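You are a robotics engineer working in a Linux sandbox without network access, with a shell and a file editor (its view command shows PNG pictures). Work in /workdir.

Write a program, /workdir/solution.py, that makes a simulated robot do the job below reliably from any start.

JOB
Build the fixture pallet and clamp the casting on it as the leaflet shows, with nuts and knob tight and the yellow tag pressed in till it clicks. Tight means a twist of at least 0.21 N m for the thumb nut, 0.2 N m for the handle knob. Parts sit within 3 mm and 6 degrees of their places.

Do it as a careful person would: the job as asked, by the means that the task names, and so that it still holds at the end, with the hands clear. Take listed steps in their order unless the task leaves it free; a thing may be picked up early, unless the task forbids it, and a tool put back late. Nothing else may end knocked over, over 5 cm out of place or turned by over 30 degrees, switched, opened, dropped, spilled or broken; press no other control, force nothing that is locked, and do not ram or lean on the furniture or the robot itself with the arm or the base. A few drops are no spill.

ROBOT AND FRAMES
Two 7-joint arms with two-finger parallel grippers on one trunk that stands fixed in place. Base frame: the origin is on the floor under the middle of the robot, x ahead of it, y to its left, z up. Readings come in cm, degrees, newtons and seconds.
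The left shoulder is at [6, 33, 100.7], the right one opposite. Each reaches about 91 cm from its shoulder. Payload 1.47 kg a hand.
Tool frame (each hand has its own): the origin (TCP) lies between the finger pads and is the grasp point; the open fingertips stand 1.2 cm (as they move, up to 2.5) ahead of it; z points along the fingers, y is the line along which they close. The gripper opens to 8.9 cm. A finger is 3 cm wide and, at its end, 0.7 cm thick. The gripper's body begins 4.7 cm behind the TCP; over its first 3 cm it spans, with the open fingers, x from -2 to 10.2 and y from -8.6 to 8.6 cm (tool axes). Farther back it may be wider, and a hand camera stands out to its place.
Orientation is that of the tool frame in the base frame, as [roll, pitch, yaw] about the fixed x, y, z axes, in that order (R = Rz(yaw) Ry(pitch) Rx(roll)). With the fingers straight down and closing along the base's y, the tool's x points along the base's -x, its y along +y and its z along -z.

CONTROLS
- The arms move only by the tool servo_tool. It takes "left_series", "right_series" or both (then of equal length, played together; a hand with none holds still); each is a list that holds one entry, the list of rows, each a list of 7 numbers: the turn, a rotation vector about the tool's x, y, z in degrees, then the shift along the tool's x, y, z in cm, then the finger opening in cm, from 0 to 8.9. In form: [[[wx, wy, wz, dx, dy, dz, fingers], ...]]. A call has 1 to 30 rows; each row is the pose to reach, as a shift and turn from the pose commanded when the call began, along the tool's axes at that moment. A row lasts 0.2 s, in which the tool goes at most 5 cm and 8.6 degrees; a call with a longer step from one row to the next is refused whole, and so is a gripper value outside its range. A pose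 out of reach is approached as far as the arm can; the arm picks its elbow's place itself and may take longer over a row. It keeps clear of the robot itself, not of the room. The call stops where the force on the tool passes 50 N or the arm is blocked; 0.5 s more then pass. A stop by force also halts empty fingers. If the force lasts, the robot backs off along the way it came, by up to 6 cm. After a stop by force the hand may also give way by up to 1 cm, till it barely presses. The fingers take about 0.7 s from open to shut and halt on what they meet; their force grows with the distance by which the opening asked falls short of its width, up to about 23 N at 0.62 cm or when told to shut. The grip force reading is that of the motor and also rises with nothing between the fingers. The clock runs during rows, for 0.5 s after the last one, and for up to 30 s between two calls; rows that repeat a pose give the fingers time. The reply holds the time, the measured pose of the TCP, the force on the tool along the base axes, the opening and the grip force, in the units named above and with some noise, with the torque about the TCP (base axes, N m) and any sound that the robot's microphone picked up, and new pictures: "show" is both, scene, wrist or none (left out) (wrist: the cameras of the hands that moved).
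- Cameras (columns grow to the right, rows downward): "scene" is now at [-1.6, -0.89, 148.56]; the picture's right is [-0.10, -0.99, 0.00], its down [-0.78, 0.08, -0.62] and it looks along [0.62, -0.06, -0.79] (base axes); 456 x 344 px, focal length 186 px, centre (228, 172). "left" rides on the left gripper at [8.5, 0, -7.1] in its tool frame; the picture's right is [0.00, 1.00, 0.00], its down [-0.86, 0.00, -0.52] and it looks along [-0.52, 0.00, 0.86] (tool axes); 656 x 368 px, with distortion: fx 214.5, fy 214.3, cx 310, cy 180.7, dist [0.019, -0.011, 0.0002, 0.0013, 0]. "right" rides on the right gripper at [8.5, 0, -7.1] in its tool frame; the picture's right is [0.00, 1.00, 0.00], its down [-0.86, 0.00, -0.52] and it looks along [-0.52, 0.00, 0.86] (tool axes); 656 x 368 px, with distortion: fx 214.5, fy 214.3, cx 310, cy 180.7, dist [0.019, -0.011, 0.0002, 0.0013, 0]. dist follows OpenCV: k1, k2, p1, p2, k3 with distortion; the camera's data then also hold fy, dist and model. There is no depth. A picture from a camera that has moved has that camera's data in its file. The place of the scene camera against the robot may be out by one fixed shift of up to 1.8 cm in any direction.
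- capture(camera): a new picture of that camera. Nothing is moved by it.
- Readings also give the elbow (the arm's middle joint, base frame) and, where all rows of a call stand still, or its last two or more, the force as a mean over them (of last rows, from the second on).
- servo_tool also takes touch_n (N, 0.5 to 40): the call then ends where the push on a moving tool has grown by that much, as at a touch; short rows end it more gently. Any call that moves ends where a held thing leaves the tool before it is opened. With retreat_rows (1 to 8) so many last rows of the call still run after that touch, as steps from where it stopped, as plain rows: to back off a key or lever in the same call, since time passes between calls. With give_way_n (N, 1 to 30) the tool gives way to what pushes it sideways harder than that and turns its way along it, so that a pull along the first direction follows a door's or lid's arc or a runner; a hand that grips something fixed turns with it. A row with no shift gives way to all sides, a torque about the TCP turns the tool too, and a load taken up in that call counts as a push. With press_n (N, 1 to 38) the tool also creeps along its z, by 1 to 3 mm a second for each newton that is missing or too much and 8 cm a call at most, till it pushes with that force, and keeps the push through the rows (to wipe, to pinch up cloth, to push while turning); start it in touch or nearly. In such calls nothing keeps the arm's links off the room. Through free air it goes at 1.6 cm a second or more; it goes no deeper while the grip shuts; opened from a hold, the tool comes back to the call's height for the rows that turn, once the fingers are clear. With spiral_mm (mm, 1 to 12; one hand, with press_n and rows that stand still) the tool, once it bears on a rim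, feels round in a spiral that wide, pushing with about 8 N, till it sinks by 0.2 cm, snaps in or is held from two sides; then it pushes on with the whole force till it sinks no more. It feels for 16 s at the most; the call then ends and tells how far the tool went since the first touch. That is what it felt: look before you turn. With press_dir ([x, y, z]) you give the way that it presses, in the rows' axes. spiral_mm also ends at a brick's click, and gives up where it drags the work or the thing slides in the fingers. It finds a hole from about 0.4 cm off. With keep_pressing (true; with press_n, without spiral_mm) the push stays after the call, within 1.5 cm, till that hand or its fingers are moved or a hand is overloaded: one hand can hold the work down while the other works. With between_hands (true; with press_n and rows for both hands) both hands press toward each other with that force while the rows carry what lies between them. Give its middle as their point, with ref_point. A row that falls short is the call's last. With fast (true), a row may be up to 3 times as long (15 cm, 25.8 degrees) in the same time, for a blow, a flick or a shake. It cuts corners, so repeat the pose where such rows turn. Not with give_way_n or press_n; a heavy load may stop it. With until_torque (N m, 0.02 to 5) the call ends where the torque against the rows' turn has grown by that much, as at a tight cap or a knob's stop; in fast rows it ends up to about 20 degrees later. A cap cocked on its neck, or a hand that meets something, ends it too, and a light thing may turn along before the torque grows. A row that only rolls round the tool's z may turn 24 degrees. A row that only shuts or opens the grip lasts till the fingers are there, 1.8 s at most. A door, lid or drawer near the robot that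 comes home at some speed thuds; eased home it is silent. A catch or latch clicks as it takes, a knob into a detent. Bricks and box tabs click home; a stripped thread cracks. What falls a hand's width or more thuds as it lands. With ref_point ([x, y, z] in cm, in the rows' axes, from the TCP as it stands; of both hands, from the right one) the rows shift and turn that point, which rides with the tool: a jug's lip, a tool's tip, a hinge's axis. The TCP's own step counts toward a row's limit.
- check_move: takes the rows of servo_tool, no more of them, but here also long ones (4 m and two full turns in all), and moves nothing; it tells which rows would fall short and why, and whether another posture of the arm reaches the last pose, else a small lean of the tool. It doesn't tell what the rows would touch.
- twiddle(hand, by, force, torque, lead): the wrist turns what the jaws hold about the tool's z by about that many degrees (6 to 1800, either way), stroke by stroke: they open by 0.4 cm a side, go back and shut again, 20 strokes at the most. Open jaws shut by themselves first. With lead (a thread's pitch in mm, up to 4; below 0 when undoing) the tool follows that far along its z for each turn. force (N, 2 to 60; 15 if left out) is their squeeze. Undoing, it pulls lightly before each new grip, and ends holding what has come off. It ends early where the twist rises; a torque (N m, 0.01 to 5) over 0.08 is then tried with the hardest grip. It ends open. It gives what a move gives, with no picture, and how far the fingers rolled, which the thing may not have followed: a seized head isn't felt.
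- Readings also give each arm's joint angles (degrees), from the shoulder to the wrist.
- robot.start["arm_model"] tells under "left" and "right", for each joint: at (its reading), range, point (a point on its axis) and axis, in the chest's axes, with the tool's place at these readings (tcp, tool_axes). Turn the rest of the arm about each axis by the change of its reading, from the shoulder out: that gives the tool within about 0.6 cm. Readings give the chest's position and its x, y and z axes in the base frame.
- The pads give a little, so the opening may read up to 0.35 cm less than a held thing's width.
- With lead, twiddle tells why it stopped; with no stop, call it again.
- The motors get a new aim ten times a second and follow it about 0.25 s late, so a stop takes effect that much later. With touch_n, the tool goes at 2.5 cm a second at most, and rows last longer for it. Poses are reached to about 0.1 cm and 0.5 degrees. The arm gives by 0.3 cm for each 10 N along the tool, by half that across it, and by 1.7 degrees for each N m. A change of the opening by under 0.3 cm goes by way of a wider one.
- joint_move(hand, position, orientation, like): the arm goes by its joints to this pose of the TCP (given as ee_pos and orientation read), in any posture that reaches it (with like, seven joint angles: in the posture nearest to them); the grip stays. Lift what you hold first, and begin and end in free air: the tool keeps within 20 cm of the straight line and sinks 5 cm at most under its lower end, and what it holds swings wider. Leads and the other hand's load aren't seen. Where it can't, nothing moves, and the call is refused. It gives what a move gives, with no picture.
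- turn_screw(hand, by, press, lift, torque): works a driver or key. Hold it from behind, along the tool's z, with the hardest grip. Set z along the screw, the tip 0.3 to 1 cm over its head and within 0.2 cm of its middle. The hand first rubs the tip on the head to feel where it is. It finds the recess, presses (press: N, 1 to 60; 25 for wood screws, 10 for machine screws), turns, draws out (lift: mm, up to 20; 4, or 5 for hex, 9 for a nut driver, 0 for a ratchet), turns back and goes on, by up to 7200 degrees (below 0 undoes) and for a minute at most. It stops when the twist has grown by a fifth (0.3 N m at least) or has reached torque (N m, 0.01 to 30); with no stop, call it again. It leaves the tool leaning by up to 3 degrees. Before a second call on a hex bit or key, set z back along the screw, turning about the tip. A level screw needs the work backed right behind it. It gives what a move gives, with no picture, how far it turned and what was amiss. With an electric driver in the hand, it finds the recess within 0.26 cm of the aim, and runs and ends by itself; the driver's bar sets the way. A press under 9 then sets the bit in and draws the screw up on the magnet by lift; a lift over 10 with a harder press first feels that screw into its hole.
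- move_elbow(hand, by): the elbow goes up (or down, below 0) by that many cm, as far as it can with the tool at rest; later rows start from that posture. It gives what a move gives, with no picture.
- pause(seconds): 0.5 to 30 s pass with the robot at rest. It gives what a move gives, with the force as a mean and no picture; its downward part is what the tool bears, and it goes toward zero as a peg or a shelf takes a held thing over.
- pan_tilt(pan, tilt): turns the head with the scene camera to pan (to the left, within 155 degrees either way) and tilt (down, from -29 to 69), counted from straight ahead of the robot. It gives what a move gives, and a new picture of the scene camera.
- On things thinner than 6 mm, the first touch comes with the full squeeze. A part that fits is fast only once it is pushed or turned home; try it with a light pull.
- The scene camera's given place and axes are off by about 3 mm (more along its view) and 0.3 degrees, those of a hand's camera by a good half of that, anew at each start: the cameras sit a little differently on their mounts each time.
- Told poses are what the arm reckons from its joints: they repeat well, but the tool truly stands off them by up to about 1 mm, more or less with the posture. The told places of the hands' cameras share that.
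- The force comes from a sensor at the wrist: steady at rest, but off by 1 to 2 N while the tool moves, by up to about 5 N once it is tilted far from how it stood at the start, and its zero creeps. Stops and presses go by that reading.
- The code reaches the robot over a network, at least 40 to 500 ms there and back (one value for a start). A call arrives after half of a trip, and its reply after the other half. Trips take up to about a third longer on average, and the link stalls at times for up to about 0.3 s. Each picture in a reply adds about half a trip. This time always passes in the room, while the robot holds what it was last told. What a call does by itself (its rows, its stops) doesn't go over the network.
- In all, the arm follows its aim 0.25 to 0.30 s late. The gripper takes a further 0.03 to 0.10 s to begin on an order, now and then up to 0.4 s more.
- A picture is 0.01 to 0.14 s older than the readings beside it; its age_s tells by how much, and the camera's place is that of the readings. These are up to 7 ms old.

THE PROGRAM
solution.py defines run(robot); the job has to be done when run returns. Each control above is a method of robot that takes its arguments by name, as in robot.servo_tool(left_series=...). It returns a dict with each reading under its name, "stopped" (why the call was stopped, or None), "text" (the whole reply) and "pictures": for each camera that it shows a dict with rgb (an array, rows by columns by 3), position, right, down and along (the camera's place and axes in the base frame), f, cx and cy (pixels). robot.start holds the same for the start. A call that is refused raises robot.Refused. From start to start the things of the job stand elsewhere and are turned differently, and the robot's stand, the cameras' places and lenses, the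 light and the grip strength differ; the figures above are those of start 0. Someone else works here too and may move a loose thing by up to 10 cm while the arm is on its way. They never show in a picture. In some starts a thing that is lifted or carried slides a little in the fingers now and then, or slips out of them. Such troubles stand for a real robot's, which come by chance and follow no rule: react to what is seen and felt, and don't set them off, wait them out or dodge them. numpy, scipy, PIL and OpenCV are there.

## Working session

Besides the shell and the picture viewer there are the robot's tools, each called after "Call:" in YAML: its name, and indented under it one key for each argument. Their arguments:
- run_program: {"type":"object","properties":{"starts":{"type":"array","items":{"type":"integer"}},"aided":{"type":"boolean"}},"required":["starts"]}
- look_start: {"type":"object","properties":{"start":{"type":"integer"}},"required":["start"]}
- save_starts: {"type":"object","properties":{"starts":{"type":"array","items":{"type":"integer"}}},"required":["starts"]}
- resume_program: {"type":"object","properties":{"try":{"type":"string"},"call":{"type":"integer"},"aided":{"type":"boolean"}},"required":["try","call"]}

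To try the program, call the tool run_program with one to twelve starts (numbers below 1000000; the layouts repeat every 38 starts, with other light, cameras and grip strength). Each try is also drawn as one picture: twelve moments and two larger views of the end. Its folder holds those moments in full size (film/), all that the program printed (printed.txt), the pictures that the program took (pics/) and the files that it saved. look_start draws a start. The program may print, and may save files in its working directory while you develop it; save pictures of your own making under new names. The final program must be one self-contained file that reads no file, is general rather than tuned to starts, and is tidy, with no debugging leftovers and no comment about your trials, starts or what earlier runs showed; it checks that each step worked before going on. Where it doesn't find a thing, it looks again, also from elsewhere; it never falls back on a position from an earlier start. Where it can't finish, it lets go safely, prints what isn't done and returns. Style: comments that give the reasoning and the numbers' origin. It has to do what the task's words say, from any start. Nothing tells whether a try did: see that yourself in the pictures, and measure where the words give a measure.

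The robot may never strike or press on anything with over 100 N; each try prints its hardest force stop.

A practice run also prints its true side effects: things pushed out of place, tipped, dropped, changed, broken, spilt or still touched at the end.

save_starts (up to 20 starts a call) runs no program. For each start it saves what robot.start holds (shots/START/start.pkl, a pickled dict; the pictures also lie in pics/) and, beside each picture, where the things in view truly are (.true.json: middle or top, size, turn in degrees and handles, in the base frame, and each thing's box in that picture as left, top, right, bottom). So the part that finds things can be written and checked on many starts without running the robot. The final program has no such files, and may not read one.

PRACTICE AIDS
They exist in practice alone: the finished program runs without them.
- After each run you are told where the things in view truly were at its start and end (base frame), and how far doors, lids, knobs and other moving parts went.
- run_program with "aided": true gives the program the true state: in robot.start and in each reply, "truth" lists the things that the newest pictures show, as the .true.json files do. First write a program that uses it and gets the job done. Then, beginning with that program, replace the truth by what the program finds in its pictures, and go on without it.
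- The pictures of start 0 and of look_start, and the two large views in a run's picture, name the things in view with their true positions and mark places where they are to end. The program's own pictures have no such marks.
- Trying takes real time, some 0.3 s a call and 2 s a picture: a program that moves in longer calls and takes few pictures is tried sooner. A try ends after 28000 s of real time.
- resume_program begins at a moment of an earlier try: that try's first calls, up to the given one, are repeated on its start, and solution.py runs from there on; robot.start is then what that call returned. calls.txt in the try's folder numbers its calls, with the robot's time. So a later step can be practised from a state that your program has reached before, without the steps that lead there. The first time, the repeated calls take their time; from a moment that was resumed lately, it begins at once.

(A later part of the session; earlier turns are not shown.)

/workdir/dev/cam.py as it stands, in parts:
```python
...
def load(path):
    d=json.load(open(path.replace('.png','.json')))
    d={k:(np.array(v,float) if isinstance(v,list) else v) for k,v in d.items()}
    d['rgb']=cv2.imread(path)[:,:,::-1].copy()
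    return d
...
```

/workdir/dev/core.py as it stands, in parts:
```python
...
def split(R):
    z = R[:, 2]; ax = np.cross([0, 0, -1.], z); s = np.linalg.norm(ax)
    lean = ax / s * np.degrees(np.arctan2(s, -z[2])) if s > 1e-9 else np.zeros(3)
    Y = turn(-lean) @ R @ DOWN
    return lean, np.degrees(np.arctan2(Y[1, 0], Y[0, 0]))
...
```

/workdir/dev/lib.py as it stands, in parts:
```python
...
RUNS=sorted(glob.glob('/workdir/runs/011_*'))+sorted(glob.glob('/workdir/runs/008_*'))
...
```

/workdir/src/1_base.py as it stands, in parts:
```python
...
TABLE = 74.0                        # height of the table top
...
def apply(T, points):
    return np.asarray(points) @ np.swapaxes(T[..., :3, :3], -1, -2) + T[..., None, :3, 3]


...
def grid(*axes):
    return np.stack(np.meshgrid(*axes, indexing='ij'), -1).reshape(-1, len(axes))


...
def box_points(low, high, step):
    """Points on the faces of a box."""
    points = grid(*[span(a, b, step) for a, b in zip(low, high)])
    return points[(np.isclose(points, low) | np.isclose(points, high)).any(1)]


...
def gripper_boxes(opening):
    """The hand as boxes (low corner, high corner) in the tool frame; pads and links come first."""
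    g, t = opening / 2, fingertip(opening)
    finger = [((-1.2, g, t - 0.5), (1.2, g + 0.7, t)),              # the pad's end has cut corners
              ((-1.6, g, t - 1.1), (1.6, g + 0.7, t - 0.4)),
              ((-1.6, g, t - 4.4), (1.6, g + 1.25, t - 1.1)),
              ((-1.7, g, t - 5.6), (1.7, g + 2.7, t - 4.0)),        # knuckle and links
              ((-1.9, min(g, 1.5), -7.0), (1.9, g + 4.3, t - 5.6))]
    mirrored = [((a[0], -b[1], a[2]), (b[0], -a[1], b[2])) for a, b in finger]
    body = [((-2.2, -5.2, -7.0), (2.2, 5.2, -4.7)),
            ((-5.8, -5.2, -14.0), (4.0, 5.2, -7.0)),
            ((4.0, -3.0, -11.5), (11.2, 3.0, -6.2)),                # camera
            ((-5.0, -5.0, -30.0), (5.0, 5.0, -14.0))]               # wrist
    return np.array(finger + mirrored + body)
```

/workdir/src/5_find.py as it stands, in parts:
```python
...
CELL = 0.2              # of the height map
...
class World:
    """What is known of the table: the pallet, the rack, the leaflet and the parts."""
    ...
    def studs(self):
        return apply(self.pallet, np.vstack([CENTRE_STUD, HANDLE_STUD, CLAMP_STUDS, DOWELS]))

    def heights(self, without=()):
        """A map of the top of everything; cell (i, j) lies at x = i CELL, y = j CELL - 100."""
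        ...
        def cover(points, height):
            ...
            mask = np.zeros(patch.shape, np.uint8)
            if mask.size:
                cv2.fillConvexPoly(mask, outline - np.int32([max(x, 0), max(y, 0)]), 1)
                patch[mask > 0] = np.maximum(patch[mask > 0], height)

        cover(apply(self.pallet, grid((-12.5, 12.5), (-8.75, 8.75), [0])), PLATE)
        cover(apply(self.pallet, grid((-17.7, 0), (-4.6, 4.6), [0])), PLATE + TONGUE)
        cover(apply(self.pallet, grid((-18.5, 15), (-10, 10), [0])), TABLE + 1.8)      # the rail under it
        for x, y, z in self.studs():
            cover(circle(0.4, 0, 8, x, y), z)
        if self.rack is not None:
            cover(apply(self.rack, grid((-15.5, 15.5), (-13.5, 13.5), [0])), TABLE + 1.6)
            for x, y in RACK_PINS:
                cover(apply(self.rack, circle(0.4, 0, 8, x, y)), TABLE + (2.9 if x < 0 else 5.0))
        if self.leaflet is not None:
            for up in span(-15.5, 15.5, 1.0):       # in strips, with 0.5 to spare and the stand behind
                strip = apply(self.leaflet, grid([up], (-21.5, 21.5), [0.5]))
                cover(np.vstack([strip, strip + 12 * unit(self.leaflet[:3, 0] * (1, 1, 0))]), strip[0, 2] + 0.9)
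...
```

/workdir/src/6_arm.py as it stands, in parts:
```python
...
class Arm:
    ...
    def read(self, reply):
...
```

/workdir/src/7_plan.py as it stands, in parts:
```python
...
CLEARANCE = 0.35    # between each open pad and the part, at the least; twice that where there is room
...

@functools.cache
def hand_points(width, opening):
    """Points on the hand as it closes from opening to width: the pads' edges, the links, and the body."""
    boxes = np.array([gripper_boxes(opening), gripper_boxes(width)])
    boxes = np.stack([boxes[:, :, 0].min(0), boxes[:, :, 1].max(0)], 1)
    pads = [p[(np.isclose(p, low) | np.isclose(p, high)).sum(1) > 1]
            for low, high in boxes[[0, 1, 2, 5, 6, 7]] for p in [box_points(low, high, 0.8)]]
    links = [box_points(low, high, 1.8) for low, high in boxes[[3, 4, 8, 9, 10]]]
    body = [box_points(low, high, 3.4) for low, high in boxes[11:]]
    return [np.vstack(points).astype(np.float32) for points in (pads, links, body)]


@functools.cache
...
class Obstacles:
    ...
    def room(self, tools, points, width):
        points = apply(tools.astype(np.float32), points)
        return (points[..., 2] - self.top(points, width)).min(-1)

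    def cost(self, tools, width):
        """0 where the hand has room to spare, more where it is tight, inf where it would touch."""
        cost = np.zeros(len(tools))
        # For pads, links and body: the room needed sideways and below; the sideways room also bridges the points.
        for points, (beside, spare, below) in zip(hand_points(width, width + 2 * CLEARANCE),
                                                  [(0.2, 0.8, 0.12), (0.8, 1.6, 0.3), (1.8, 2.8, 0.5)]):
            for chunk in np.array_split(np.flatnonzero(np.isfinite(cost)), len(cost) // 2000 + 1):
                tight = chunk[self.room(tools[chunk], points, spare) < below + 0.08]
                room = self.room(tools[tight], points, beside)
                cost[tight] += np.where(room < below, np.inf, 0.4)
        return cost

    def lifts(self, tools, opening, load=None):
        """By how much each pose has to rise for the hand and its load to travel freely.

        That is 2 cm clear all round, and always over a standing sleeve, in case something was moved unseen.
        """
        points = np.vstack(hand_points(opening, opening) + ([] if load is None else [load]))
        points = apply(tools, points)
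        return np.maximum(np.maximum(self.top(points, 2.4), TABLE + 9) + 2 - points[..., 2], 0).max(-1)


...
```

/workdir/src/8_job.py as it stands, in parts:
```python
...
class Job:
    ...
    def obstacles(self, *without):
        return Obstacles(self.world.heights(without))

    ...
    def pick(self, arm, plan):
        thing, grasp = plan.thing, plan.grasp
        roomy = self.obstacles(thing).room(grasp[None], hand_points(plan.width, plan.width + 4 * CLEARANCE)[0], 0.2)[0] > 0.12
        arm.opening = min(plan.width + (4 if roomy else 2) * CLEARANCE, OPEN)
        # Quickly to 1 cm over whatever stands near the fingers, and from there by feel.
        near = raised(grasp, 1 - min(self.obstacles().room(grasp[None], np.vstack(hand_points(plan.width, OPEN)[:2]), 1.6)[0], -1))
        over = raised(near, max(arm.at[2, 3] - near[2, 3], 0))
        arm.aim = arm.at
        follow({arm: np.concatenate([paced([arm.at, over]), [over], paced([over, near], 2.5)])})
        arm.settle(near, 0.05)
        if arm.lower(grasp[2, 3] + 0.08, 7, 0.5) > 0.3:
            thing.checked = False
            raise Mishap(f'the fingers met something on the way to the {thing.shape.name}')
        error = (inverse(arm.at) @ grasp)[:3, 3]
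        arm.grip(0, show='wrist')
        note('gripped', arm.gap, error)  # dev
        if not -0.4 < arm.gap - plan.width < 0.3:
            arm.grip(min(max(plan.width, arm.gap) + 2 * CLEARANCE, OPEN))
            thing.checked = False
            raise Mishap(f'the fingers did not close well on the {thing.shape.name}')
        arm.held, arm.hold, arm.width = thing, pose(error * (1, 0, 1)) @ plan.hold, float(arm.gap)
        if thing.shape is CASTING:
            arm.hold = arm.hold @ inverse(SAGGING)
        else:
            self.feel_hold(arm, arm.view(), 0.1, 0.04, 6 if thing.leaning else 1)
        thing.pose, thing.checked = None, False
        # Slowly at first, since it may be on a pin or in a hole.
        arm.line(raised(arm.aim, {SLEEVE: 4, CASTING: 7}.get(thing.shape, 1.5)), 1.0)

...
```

View /workdir/pics/a.png

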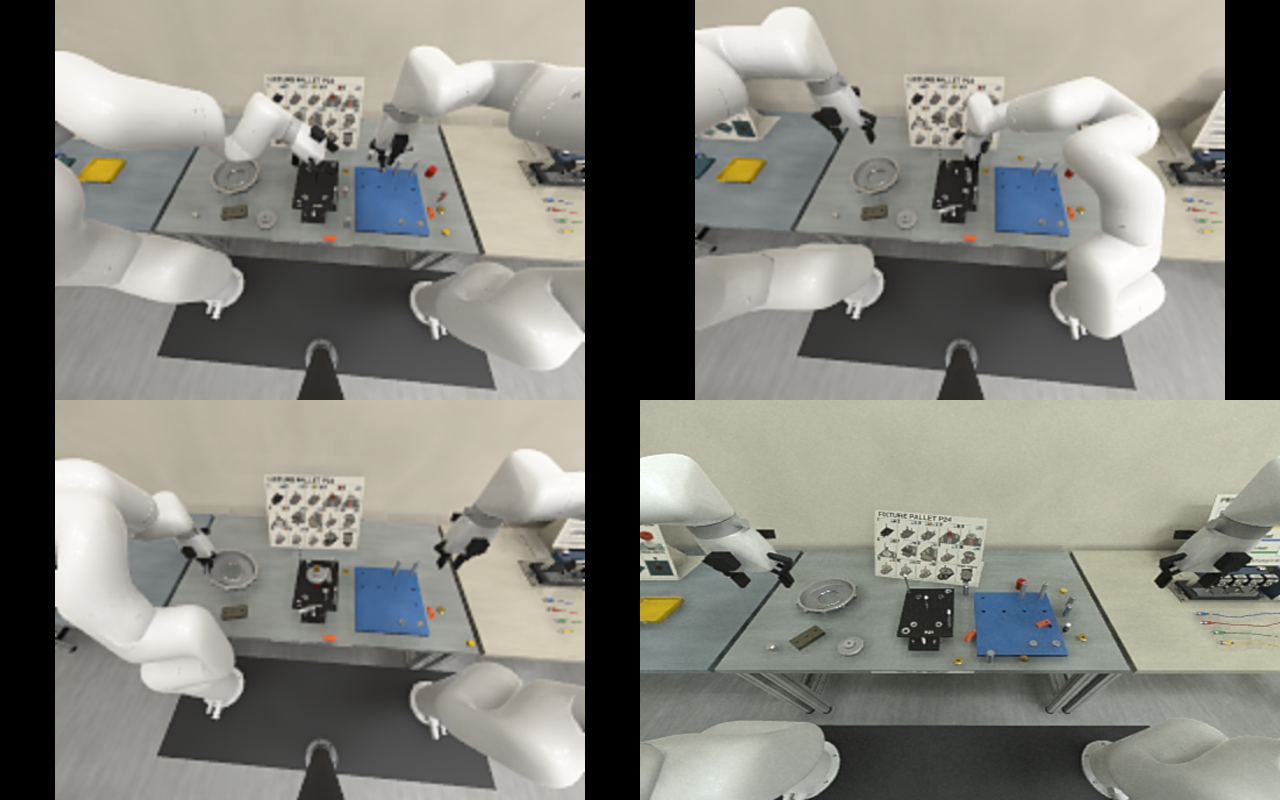

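```bash
cd /workdir; python - <<'E'
p='src/1_base.py'; s=open(p).read()
old=s[s.index("    body = [((-2.2"):s.index("    return np.array(finger + mirrored")]
s=s.replace(old,"""    body = [((-2.3, -5.2, -7.7), (2.3, 5.2, -4.7)),
            ((-3.7, -5.2, -15.0), (3.7, 5.2, -7.7)),
            ((-6.0, -2.5, -15.0), (-3.7, 2.5, -8.4)),               # connector
            ((3.7, -2.5, -14.0), (6.8, 2.5, -9.2)),                 # bracket
            ((6.8, -2.4, -12.3), (11.2, 2.4, -6.5)),                # camera
            ((-4.6, -4.6, -30.0), (4.6, 4.6, -15.0))]               # wrist
""")
s=s.replace('''"""The hand as boxes (low corner, high corner) in the tool frame; pads and links come first."""''','''"""The hand as boxes (low corner, high corner) in the tool frame, as the other hand's camera shows it."""''')
open(p,'w').write(s)
p='src/7_plan.py'; s=open(p).read()
old=s[s.index("@functools.cache\ndef hand_points"):s.index("@functools.cache\ndef grips")]
s=s.replace(old,'''@functools.cache
def hand_points(width, opening, step=2.6):
    """Points on the hand as it closes from opening to width: on the pads' edges, and step apart on the rest."""
    boxes = np.array([gripper_boxes(opening), gripper_boxes(width)])
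    boxes = np.stack([boxes[:, :, 0].min(0), boxes[:, :, 1].max(0)], 1)
    pads = [p[(np.isclose(p, low) | np.isclose(p, high)).sum(1) > 1]
            for low, high in boxes[[0, 1, 2, 5, 6, 7]] for p in [box_points(low, high, 0.8)]]
    rest = [box_points(low, high, step * (1.3 if high[2] < -14 else 1)) for low, high in boxes[[3, 4, *range(8, len(boxes))]]]
    return [np.vstack(points).astype(np.float32) for points in (pads, rest)]


''')
old=s[s.index("        cost = np.zeros(len(tools))\n"):s.index("    def lifts(")]
s=s.replace(old,'''        cost = np.zeros(len(tools))
        pads, coarse = hand_points(width, width + 2 * CLEARANCE)
        fine = hand_points(width, width + 2 * CLEARANCE, 1.3)[1]
        # The room asked for sideways also bridges the gaps between the points.
        for few, spare, many, beside, below in ((pads, 0.8, pads, 0.2, 0.12), (coarse, 2.0, fine, 0.6, 0.4)):
            for chunk in np.array_split(np.flatnonzero(np.isfinite(cost)), len(cost) // 1000 + 1):
                tight = chunk[self.room(tools[chunk], few, spare) < below + 0.08]
                cost[tight] += np.where(self.room(tools[tight], few, beside) < below, np.inf, 0.4)
                tight = tight[np.isfinite(cost[tight])] if many is not few else tight[:0]
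                cost[tight[self.room(tools[tight], many, beside) < below]] = np.inf
        return cost

''')
open(p,'w').write(s)
p='src/8_job.py'; s=open(p).read()
s=s.replace("""self.obstacles().room(grasp[None], np.vstack(hand_points(plan.width, OPEN)[:2]), 1.6)[0], -1))""","""self.obstacles().room(grasp[None], hand_points(plan.width, OPEN)[0], 1.6)[0], -1))""")
open(p,'w').write(s)
p='src/5_find.py'; s=open(p).read()
s=s.replace("""        for x, y, z in self.studs():
""","""        for sign in (1, -1):        # what stands on the neighbouring tables
            cover(apply(self.pallet, grid((-25, 50), (70 * sign, 80 * sign), [0])), TABLE + 22)
        for x, y, z in self.studs():
""")
open(p,'w').write(s)
E
cat > dev/t14.py <<'E'
"""why is a thing not graspable / what are the cheapest grips"""
from lib import *
def setup(n):
    run=[r for r in RUNS if r.split('start')[1]==str(n)][0]
    P=pickle.load(open(run+'/cal.pkl','rb'))[0]; W=World(P); W.rack,W.leaflet=pickle.load(open(run+'/fix.pkl','rb'))
    for th,(n,T,m,l) in zip(W.things,pickle.load(open(run+'/found.pkl','rb'))): th.pose,th.merit,th.leaning=T,m,l
    return W
def hmap(W,c,half=16,s=3):
    h=W.heights(); i,j=int(c[0]/CELL),int((c[1]+100)/CELL); n=int(half/CELL)
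    im=h[i-n:i+n,j-n:j+n][::-1,::-1]; im=cv2.applyColorMap(np.clip((im-TABLE)*16,0,255).astype(np.uint8),cv2.COLORMAP_TURBO)
    return cv2.resize(im,None,fx=s,fy=s,interpolation=0)
E
time OPENBLAS_NUM_THREADS=1 python dev/t12.py | sed 's/post:/p:/g' | cut -c1-620
```

```text
_start1 P=[58.  1.]:  p:r0.6[15,15] p:r0.5[15,15] p:r0.1 p:r0.8[15,15] tag:r1.3 ball:r2.6[15,15] pill:r0.9 spig:r0.6 nut:l0.2(l300@0) bloc:l1.9[15,15] knob:l0.3(l300@0) slee:r2.7[30,30] slee:r1.6 cast:l1.3 fing:r7.6>l2.0 fing:INF(goal 0.4, start [0.4] [[36.0, -18.6, 74.9]]) wash:r2.8[30,30] wash:r1.7[15,15] nut:l2.6[30,30](l285@0) nut:r0.5(r300@0) 9s
start11 P=[63.  6.]:  p:l0.9[15,15] p:r1.2[30,30] p:r6.1>r3.0[30,60] p:r9.1[30,30]>r3.4[45,45] tag:r1.6 ball:r4.4[60,60] pill:INF(goal 0.4, start [inf] [[83.3, -34.9, 75.6]]) spig:l0.7 nut:l1.0(l300@0) bloc:l2.0[15,15] knob:l0.6[15,15](l300@0) slee:r4.2[30,30] slee:r2.3[15,15] cast:l1.2 fing:l2.9[15,15] fing:l2.3 wash:l2.5[30,30] wash:r1.6 nut:r4.0>l1.7[15,15](l135@15) nut:r1.0(r300@0) 11s
start12 P=[58.  6.]:  p:l0.6[15,15] p:r0.6[15,15] p:r0.1 p:r0.8[15,15] tag:r1.6 ball:r3.5[15,15] pill:r1.2 spig:l0.7 nut:r1.2[15,15](r300@0) bloc:l2.0[15,15] knob:l0.5(l300@0) slee:r2.8[30,30] slee:r2.4[30,30] cast:l1.2 fing:l1.8 fing:r1.7 wash:l2.2[15,15] wash:r1.6[15,15] nut:r8.3[29,15]>l4.3[30,60](l300@0) nut:r9.9[47,45]>r3.0[60,30](r270@0) 12s
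start21 P=[53. 11.]:  p:l0.4 p:r0.6[15,15] p:r0.8[15,15] p:l4.3[45,45] tag:r2.1 ball:l1.8[15,15] pill:l0.9 spig:l0.9 nut:r0.5(r300@0) bloc:l2.1[15,15] knob:l0.2(l300@0) slee:l2.8[30,30] slee:r1.3 cast:l1.3 fing:l1.8 fing:INF(goal 0.4, start [inf] [[44.3, -2.2, 74.5]]) wash:l1.7 wash:r1.8[15,15] nut:l0.6(l285@0) nut:r0.9(r300@0) 9s
start22 P=[58. 11.]:  p:l1.5[30,30] p:r1.1[30,30] p:r0.5[15,15] p:r3.7[30,60] tag:r2.0 ball:r3.4[45,45] pill:l0.9 spig:l0.8 nut:l1.3[15,15](l300@0) bloc:l2.1[15,15] knob:l0.2(l300@0) slee:r3.5[30,30] slee:r2.6[30,30] cast:l1.3 fing:l1.7 fing:INF(goal 0.4, start [inf] [[58.5, -1.3, 74.5]]) wash:l1.7 wash:r1.7[15,15] nut:r3.7[15,15]>l0.3(l285@0) nut:l6.4[15,15]>l3.2[60,30](l300@0) 9s
start24 P=[53. 11.]:  p:r1.2[15,15] p:r0.5[15,15] p:r0.1 p:INF(goal 0.0, start [inf] [[37.8, 0.4, 74.9]]) tag:r1.6 ball:r2.6[15,15] pill:r3.5[44,45] spig:l0.9 nut:l0.2(l285@0) bloc:l2.2[15,15] knob:l0.3(l300@0) slee:l2.6[30,30] slee:r2.5[30,30] cast:l1.3 fing:l1.7 fing:r1.7 wash:l1.7 wash:r1.8[15,15] nut:l1.5(l300@0) nut:r0.7[15,15](r300@0) 10s
_start3 P=[58. 11.]:  p:l0.4 p:l0.7[15,15] p:r0.5[15,15] p:r0.3 tag:r1.6 ball:r3.3[45,45] pill:r1.5[15,15] spig:l0.8 nut:l0.5(l300@0) bloc:l2.0[15,15] knob:l0.3(l300@0) slee:r3.4[30,30] slee:r1.4 cast:l1.3 fing:r3.6[30,30] fing:INF(goal 0.4, start [inf] [[46.7, -3.2, 75.2]]) wash:l1.9[15,15] wash:r1.8 nut:l4.5[30,30](l285@0) nut:l6.1>l2.9[60,30](l300@0) 12s
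start33 P=[58. 11.]:  p:l0.7[15,15] p:r0.9[15,15] p:r0.5[15,15] p:r0.4 tag:r3.0[45,45] ball:r4.3[45,45] pill:r1.2[15,15] spig:l0.8 nut:l1.6[15,15](l300@0) bloc:l2.1[15,15] knob:l0.2(l300@0) slee:l3.4[30,30] slee:r1.4 cast:l1.2 fing:l1.8 fing:r2.0[5,0] wash:l1.6 wash:r1.5 nut:r2.7>l0.3(l285@0) nut:r4.3[9,0]>r0.2(r300@0) 12s
_start4 P=[63. 11.]:  p:l0.6[15,15] p:l0.7[15,15] p:r0.6[15,15] p:r0.6 tag:r3.8[45,45] ball:r4.4[45,45] pill:r1.6[30,30] spig:l0.7 nut:r2.3[15,15](l300@0) bloc:l1.9[15,15] knob:l0.2(l285@0) slee:r4.7[45,45] slee:r1.5 cast:l1.3 fing:l2.7[15,15] fing:r1.3 wash:l2.1[15,15] wash:r1.7 nut:r5.1[15,15]>l1.6[15,15](l270@0) nut:r7.4[12,15]>r3.9[60,30](r300@0) 20s
_start6 P=[68. 11.]:  p:l1.3[15,15] p:r2.5[45,45] p:r1.3[15,15] p:l3.0[30,30] tag:r3.4[45,45] ball:INF(goal 2.4, start [inf] [[83.3, -29.5, 76.7]]) pill:r2.1[30,30] spig:l1.1[15,15] nut:l0.8(l285@0) bloc:l1.9[15,15] knob:l0.2(l300@0) slee:r6.6[15,15]>l2.5[30,30] slee:r2.4[30,30] cast:l1.6 fing:INF(goal 0.8, start [1.2, inf] [[65.3, -36.7, 74.5], [56.5, -1.6, 74.5]]) fing:INF(goal 0.4, start [inf] [[56.5, -1.6, 74.5]]) wash:l2.9[30,30] wash:r1.7 nut:r8.2[45,45]>l2.4[30,30](l120@30) nut:l5.4[60,60](l300@0) 20s
_start8 P=[58.  1.]:  p:r0.6[15,15] p:r0.6[15,15] p:r1.3[30,30] p:r4.0[30,60] tag:r2.1 ball:r2.4[15,15] pill:r3.2[46,45] spig:l0.6 nut:r0.2(r285@0) bloc:l2.2[15,15] knob:l0.4(l300@0) slee:r2.7[30,30] slee:r1.4 cast:l1.3 fing:r3.5[15,15] fing:r3.2[30,30] wash:r2.8[30,30] wash:r1.7[15,15] nut:r2.7[30,30](l300@0) nut:r0.5(r285@0) 9s
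_start9 P=[63.  6.]:  p:l1.0[15,15] p:r1.2[30,30] p:r0.7[15,15] p:r2.1[30,30] tag:l1.8 ball:l10.5[45,45]>r3.6[45,45] pill:r6.4[15,15]>r2.6[60,30] spig:l0.8 nut:l1.0[15,15](l300@0) bloc:l2.2[15,15] knob:l0.4(l300@0) slee:r3.9[45,45] slee:r1.5 cast:l1.4 fing:l3.5[43,15] fing:INF(goal 0.4, start [inf] [[48.1, -8.0, 74.5]]) wash:l2.6[15,15] wash:r1.4 nut:l3.9[15,15](l135@15) nut:r3.2[15,15](r300@0) 12s
_start0 P=[63. -4.]:  p:r1.1[15,15] p:r0.6[15,15] p:r0.1 p:r1.3[30,30] tag:r3.8[30,30] ball:r3.3[15,15] pill:r2.2[15,15] spig:r0.8 nut:r1.2(r300@0) bloc:l2.2[15,15] knob:l0.2(l300@0) slee:r3.0[30,30] slee:r2.5[30,30] cast:l1.3 fing:r3.4[30,30] fing:r1.5 wash:r2.9[30,30] wash:r1.7 nut:INF(goal 1.2, start [0.3, 1.7] [[41.2, -42.9, 75.2], [62.5, -19.0, 75.3]])(l120@30) nut:r6.5[26,0]>r2.9[60,30](r285@0) 11s
start23 P=[53.  6.]:  p:r0.6[15,15] p:r0.5[15,15] p:r5.4>r3.1[45,45] p:r7.0[15,15]>r3.3[60,30] tag:r1.9 ball:r7.0[15,15]>l1.8[15,15] pill:r1.0 spig:l0.9 nut:r0.2(r300@0) bloc:l2.3[15,15] knob:l0.4(l300@0) slee:r2.6[30,30] slee:r2.6[30,30] cast:l1.3 fing:l2.4[5,30] fing:r1.7 wash:l1.8[15,15] wash:r1.6[15,15] nut:l0.3(l300@0) nut:l0.3(l300@0) 11s
start32 P=[48. 11.]:  p:l0.4 p:r0.5[15,15] p:r0.5[15,15] p:l0.8[15,15] tag:r1.6 ball:l1.1 pill:r0.9 spig:l1.1[15,15] nut:r0.4(r285@0) bloc:l1.9[15,15] knob:l0.6(l300@0) slee:l2.6[30,30] slee:r1.6 cast:l1.3 fing:l1.8 fing:l1.9 wash:l1.7 wash:r1.7[15,15] nut:l1.7[15,15](l300@0) nut:r4.8[12,45]>r0.2(r285@0) 10s
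_start5 P=[68.  1.]:  p:r2.0[30,30] p:r1.4[30,30] p:r3.9[30,60] p:INF(goal 0.0, start [inf] [[83.8, -36.8, 74.9]]) tag:r4.1[45,45] ball:r4.8[60,60] pill:r1.5[15,15] spig:l1.4[15,15] nut:r1.9[15,15](r135@15) bloc:l2.2[15,15] knob:l0.2(l300@0) slee:r4.4[45,45] slee:r2.5[30,30] cast:l1.3 fing:r6.2>l3.3[30,30] fing:r1.6 wash:l4.0[30,30] wash:r1.6 nut:r5.8>l2.8[30,30](l105@30) nut:r1.0(r285@0) 10s
real	1m40.118s
user	3m10.692s
sys	0m1.009s
```

```bash
cd /workdir && ls src dev && wc -l src/* && cat src/1_base* src/2_shapes*
```

```text
dev:
base0.py
base1.py
cal14.pkl
cam.py
core.py
exp.py
lib.py
m1.py
m2.py
m3.py
m4.py
mos.py
t1.py
t10.py
t11.py
t12.py
t13.py
t14.py
t2.py
t3.py
t4.py
t5.py
t6.py
t7.py
t8.py
t9.py

src:
1_base.py
2_shapes.py
3_vision.py
4_world.py
5_find.py
6_arm.py
7_plan.py
8_job.py
   112 src/1_base.py
   128 src/2_shapes.py
   213 src/3_vision.py
    84 src/4_world.py
   335 src/5_find.py
   192 src/6_arm.py
   232 src/7_plan.py
   545 src/8_job.py
  1841 total
"""Builds the fixture pallet and clamps the casting on it, in the leaflet's order.

Lengths are in cm, angles in degrees and forces in N. A pose is a 4 x 4 matrix in the base frame.
"""
import functools
import itertools

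import cv2
import numpy as np
from scipy.optimize import least_squares
from scipy.spatial.transform import Rotation, Slerp

# ---------------------------------------------------------------- geometry

X, Y, Z = np.eye(3)
TABLE = 74.0                        # height of the table top
CAMERA = np.array([8.5, 0, -7.1])   # a hand's camera in its tool frame
RANDOM = np.random.default_rng(0)


def unit(v):
    return v / (np.linalg.norm(v, axis=-1, keepdims=True) + 1e-9)


def turn(vector):
    """The rotation matrix (or matrices) for a rotation vector in degrees."""
    return Rotation.from_rotvec(vector, degrees=True).as_matrix()


def turn_of(matrix):
    return Rotation.from_matrix(matrix).as_rotvec(degrees=True)


def pose(place=(0, 0, 0), axes=np.eye(3)):
    """One pose, or a stack of them if places or axes are stacked."""
    place, axes = np.asarray(place, float), np.asarray(axes, float)
    T = np.zeros(np.broadcast_shapes(place.shape[:-1], axes.shape[:-2]) + (4, 4))
    T[..., :3, :3], T[..., :3, 3], T[..., 3, 3] = axes, place, 1
    return T


def spin(axis, degrees):
    """A pose that only turns."""
    return pose(axes=turn(np.multiply.outer(degrees, axis)))


def inverse(T):
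    return np.linalg.inv(T)


def apply(T, points):
    return np.asarray(points) @ np.swapaxes(T[..., :3, :3], -1, -2) + T[..., None, :3, 3]


def angle(a, b):
    return np.degrees(np.arccos(np.clip(np.sum(unit(a) * unit(b), -1), -1, 1)))


def bearing(v):
    return np.degrees(np.arctan2(v[..., 1], v[..., 0]))


def wrap(degrees, period=360):
    return (degrees + period / 2) % period - period / 2


def align(a, b):
    """The shortest rotation vector that takes direction a to b."""
    return unit(np.cross(a, b)) * angle(a, b)[..., None]


def grid(*axes):
    return np.stack(np.meshgrid(*axes, indexing='ij'), -1).reshape(-1, len(axes))


def span(low, high, step):
    return np.linspace(low, high, int(np.ceil((high - low) / step)) + 1)


def box_points(low, high, step):
    """Points on the faces of a box."""
    points = grid(*[span(a, b, step) for a, b in zip(low, high)])
    return points[(np.isclose(points, low) | np.isclose(points, high)).any(1)]


def circle(radius, z, count, x=0, y=0):
    a = np.arange(count) * 2 * np.pi / count
    return np.c_[x + radius * np.cos(a), y + radius * np.sin(a), np.full(count, z)]


def fingertip(opening):
    """How far the fingertips stand ahead of the TCP: they swing on links 5.5 long, from 2.5 to 1.2."""
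    return np.sqrt(5.5 ** 2 - ((opening - 1.7) / 2) ** 2) - 3.0


def gripper_boxes(opening):
    """The hand as boxes (low corner, high corner) in the tool frame, as the other hand's camera shows it."""
    g, t = opening / 2, fingertip(opening)
    finger = [((-1.2, g, t - 0.5), (1.2, g + 0.7, t)),              # the pad's end has cut corners
              ((-1.6, g, t - 1.1), (1.6, g + 0.7, t - 0.4)),
              ((-1.6, g, t - 4.4), (1.6, g + 1.25, t - 1.1)),
              ((-1.7, g, t - 5.6), (1.7, g + 2.7, t - 4.0)),        # knuckle and links
              ((-1.9, min(g, 1.5), -7.0), (1.9, g + 4.3, t - 5.6))]
    mirrored = [((a[0], -b[1], a[2]), (b[0], -a[1], b[2])) for a, b in finger]
    body = [((-2.3, -5.2, -7.7), (2.3, 5.2, -4.7)),
            ((-3.7, -5.2, -15.0), (3.7, 5.2, -7.7)),
            ((-6.0, -2.5, -15.0), (-3.7, 2.5, -8.4)),               # connector
            ((3.7, -2.5, -14.0), (6.8, 2.5, -9.2)),                 # bracket
            ((6.8, -2.4, -12.3), (11.2, 2.4, -6.5)),                # camera
            ((-4.6, -4.6, -30.0), (4.6, 4.6, -15.0))]               # wrist
    return np.array(finger + mirrored + body)


# ---------------------------------------------------------------- the parts

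class Shape:
    """A part's model, about the middle of its bounding box, with z as its axis.

    solids: cylinders (radius, bottom, top) and boxes ((half x, half y), bottom, top).
    rims: circles (radius, z) or (radius, z, x, y) that show as edges.
    inside: points that show the part's colour from any side.
    ball: (radius, z) of a sphere on the axis.  lines: straight edges other than those of the boxes.
    """

    def __init__(self, name, colour, solids, rims, inside, round=True, ball=None, lines=(), step=0.3):
        self.name, self.colour, self.solids, self.round, self.ball = name, colour, solids, round, ball
        self.inside = np.array(inside, float)
        lines, surface = list(lines), []
        for size, low, high in solids:
            if np.ndim(size):
                corners = grid((-size[0], size[0]), (-size[1], size[1]), (low, high))
                lines += [(a, b) for a, b in itertools.combinations(corners, 2) if (a != b).sum() == 1]
                surface.append(box_points(corners[0], corners[-1], 0.8))
            else:
                # Seen from +x, as facing() arranges, a cylinder's sides lie at +-y.
                lines += [((0, y, low), (0, y, high)) for y in (-size, size) if round]
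                surface += [circle(size, z, int(6 + 7 * size)) for z in span(low, high, 0.8)]
                surface += [circle(r, high, int(1 + 7 * r)) for r in np.arange(0, size, 0.9)]
        if ball:
            surface += [circle(ball[0] * np.cos(a), ball[1] + ball[0] * np.sin(a), 10) for a in (0, np.pi / 4, np.pi / 2)]
        self.surface = np.vstack(surface)
        self.radius = np.linalg.norm(self.surface, axis=1).max()
        self.low, self.high = self.surface[:, 2].min(), self.surface[:, 2].max()

        def ring(radius, middle, axes=np.eye(3)):
            points = circle(radius, 0, max(10, int(2 * np.pi * radius / step)))
            return np.c_[points @ axes.T + middle, np.cross(Z, points) @ axes.T * 2 * np.pi / len(points)]

        # Each row of an outline is a point and the short step along the edge that it stands for.
        edges = [ring(radius, (*(middle or (0, 0)), z)) for radius, z, *middle in rims]
        for a, b in np.array(lines, float):
            n = int(np.ceil(np.linalg.norm(b - a) / step))
            edges.append([(*(a + (b - a) * (i + 0.5) / n), *((b - a) / n)) for i in range(n)])
        edges, outlines = np.vstack(edges), []
        for up, about in grid(np.arange(-90, 91, 6), [0] if round else np.arange(15, 360, 30)):
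            towards = turn(Z * about) @ turn(Y * (90 - up))
            rows = np.vstack([edges, ring(ball[0], Z * ball[1], towards)]) if ball else edges
            rays = unit(20 * towards[:, 2] - rows[:, :3]) * np.geomspace(0.15, 6, 14)[:, None, None]
            outlines.append(rows[~self.holds(rows[:, :3] + rays, -0.07).any(0)])
        self.outlines = np.zeros((len(outlines), max(map(len, outlines)), 6), np.float32)
        for padded, rows in zip(self.outlines, outlines):
            padded[:len(rows)] = rows

    def holds(self, points, margin=0):
        """Which points, given in the part's frame, lie inside it."""
        x, y, z = np.moveaxis(points, -1, 0)
        radius = np.hypot(x, y)
        within = [(z > low - margin) & (z < high + margin) &
                  ((abs(x) < size[0] + margin) & (abs(y) < size[1] + margin) if np.ndim(size) else radius < size + margin)
                  for size, low, high in self.solids]
        return np.any(within + ([np.hypot(radius, z - self.ball[1]) < self.ball[0] + margin] if self.ball else []), 0)

    def facing(self, poses, eye):
        """The poses, with round parts turned to face the eye, and which of the outlines shows from there."""
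        local = np.einsum('nij,ni->nj', poses[:, :3, :3], eye - poses[:, :3, 3])
        up = np.round((180 - angle(local, Z)) / 6).astype(int)
        if not self.round:
            return poses, 12 * up + (bearing(local) // 30).astype(int) % 12
        (c, s), turned = unit(local[:, :2] + 1e-6).T[..., None], poses.copy()
        turned[..., 0], turned[..., 1] = c * poses[..., 0] + s * poses[..., 1], c * poses[..., 1] - s * poses[..., 0]
        return turned, up


def rings(radius, *heights):
    return np.vstack([circle(radius, z, 6) for z in heights])


# Colours by log red/green, log blue/green and log brightness against the table. The bounds are wide,
# since cast and exposure differ from picture to picture.
COLOURS = {
    'red': lambda r, b, v: ramp(r, 0.5, 0.8) * ramp(b, -0.5, -0.35),
    'orange': lambda r, b, v: ramp(r, 0.3, 0.5) * ramp(-b, 0.15, 0.3),
    'yellow': lambda r, b, v: ramp(-b, 0.35, 0.7) * ramp(-r, -0.45, -0.3),
    'brass': lambda r, b, v: ramp(-b, 0.15, 0.35) * ramp(b, -1.15, -0.8) * ramp(-r, -0.45, -0.3),
    'olive': lambda r, b, v: ramp(-b, 0.02, 0.09) * ramp(-v, -0.15, 0.05) * ramp(b, -0.45, -0.3),
    'blue': lambda r, b, v: ramp(b - r, 0.3, 0.55),
    'dark': lambda r, b, v: ramp(-v, 0.35, 0.7),
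    'steel': lambda r, b, v: ramp(r - b, -0.9, -0.6) * ramp(b - r, -0.6, -0.35) * ramp(v, -1.2, -0.85),
    'light': lambda r, b, v: ramp(-abs(b - r), -0.45, -0.25) * ramp(v, -0.6, -0.3),
}
BRIGHT = ('red', 'orange', 'yellow', 'brass')

# Sizes as measured with the hand cameras and the finger gap.
POST = Shape('rest post', 'steel', [(1.05, -2.2, 3.3), (0.58, -3.3, -2.2)],
             [(1.0, 3.28), (1.12, -2.15), (0.55, -3.3)], rings(0.4, -1.2, 0.6, 2.4, 3.2))
TAG = Shape('tag', 'yellow', [(1.2, -0.25, 0.85), (0.8, -0.85, -0.25)], [(1.15, 0.83), (1.17, -0.25), (0.78, -0.85)],
            np.vstack([rings(0.7, 0.4), rings(0.1, 0.7)]), step=0.2)
DATUM = Shape('datum ball', 'dark', [(0.9, -1.6, -0.1), (0.56, -2.7, -1.6), (0.3, -0.1, 1.0)],
              [(0.88, -0.1), (0.88, -1.6), (0.55, -2.68)], rings(0.45, -1.5, -0.9), ball=(0.87, 1.82), step=0.2)
PILLAR = Shape('centre pillar', 'red', [(1.78, -2.3, 2.3)],
               [(r, z) for r in (1.77, 0.46) for z in (-2.28, 2.28)], rings(1.3, -1.8, 0, 1.8))
SPIGOT = Shape('locating spigot', 'light', [(3.95, -1.45, -0.3), (3.5, -0.3, 0.2), (1.7, 0.2, 1.45)],
               [(3.95, -1.45), (3.93, -0.32), (3.5, 0.2), (1.7, 0.2), (1.62, 1.42), (0.37, 1.42), (0.4, -1.45)],
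               rings(2.6, 0), step=0.45)
NUT = Shape('thumb nut', 'brass', [(1.38, -0.2, 0.8), (0.82, -0.8, -0.2)],
            [(1.35, 0.72), (1.35, -0.17), (0.8, -0.78), (0.43, 0.76), (0.43, -0.78)],
            np.vstack([rings(1.05, 0.05, 0.55), rings(0.55, -0.55)]), step=0.22)
BLOCK = Shape('handle block', 'olive', [((4.7, 2.4), -1.1, 1.1)],
              [(0.48, z, x, 0) for x in (-3.2, 0, 3.2) for z in (-1.08, 1.08)],
              grid((-4, -1.6, 1.6, 4), (-1.6, 1.6), [0.5]), round=False, step=0.45)
KNOB = Shape('handle knob', 'steel', [(1.35, -0.2, 1.15), (1.0, 1.15, 1.55), (0.92, -1.55, -0.2)],
             [(1.0, 1.52), (1.33, 1.13), (1.32, -0.18), (0.92, -1.55)], rings(0.6, 1.0), step=0.22)
SLEEVE = Shape('clamp sleeve', 'steel', [(0.9, -4.45, 4.45)],
               [(r, z) for r in (0.89, 0.44) for z in (-4.43, 4.43)], rings(0.4, -3, 0, 2.5))
LUGS = circle(10.3, 1.7, 10)
CASTING = Shape('casting', 'light', [(9.4, -1.7, -1.2)],
                [(10.0, 1.7), (9.1, 1.7), (4.0, -0.8), (4.72, -0.8)] + [(0.28, 1.7, x, y) for x, y, _ in LUGS],
                rings(6.5, -1), round=False, step=0.6)
FINGER = Shape('clamp finger', 'orange', [((2.4, 0.9), -0.5, 0.5)], [(0.45, z, -1.1, 0) for z in (-0.5, 0.5)],
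               grid((-2.0, 0, 1, 2.0), (-0.5, 0.5), [0]), round=False, step=0.22)
WASHER = Shape('clamp washer', 'steel', [(1.15, -0.25, 0.25)],
               [(r, z) for r in (1.14, 0.48) for z in (-0.25, 0.25)], rings(0.8, 0), step=0.2)

RACK_HOLES = np.array([[12, 10.5], [4.5, 10.5], [4.5, 3.5], [4.5, -3.5], [4.5, -10.5], [-3, -10.5]])
RACK_PINS = grid((-11.5, 12), (-3.5, -10.5))
RACK = Shape('rack', 'blue', [((15.5, 13.5), -0.8, 0.8)], [(0.72, 0.8, x, y) for x, y in RACK_HOLES],
             grid(span(-14, 14, 4), span(-12, 12, 4), [0.8]), round=False, step=1.0)
LEAFLET = Shape('leaflet', 'light', [((15.4, 21), -0.05, 0.05)], [],
                grid((-14.5, -4.8, 13), span(-20.5, 20.5, 4), [0]), round=False, step=1.5)
```

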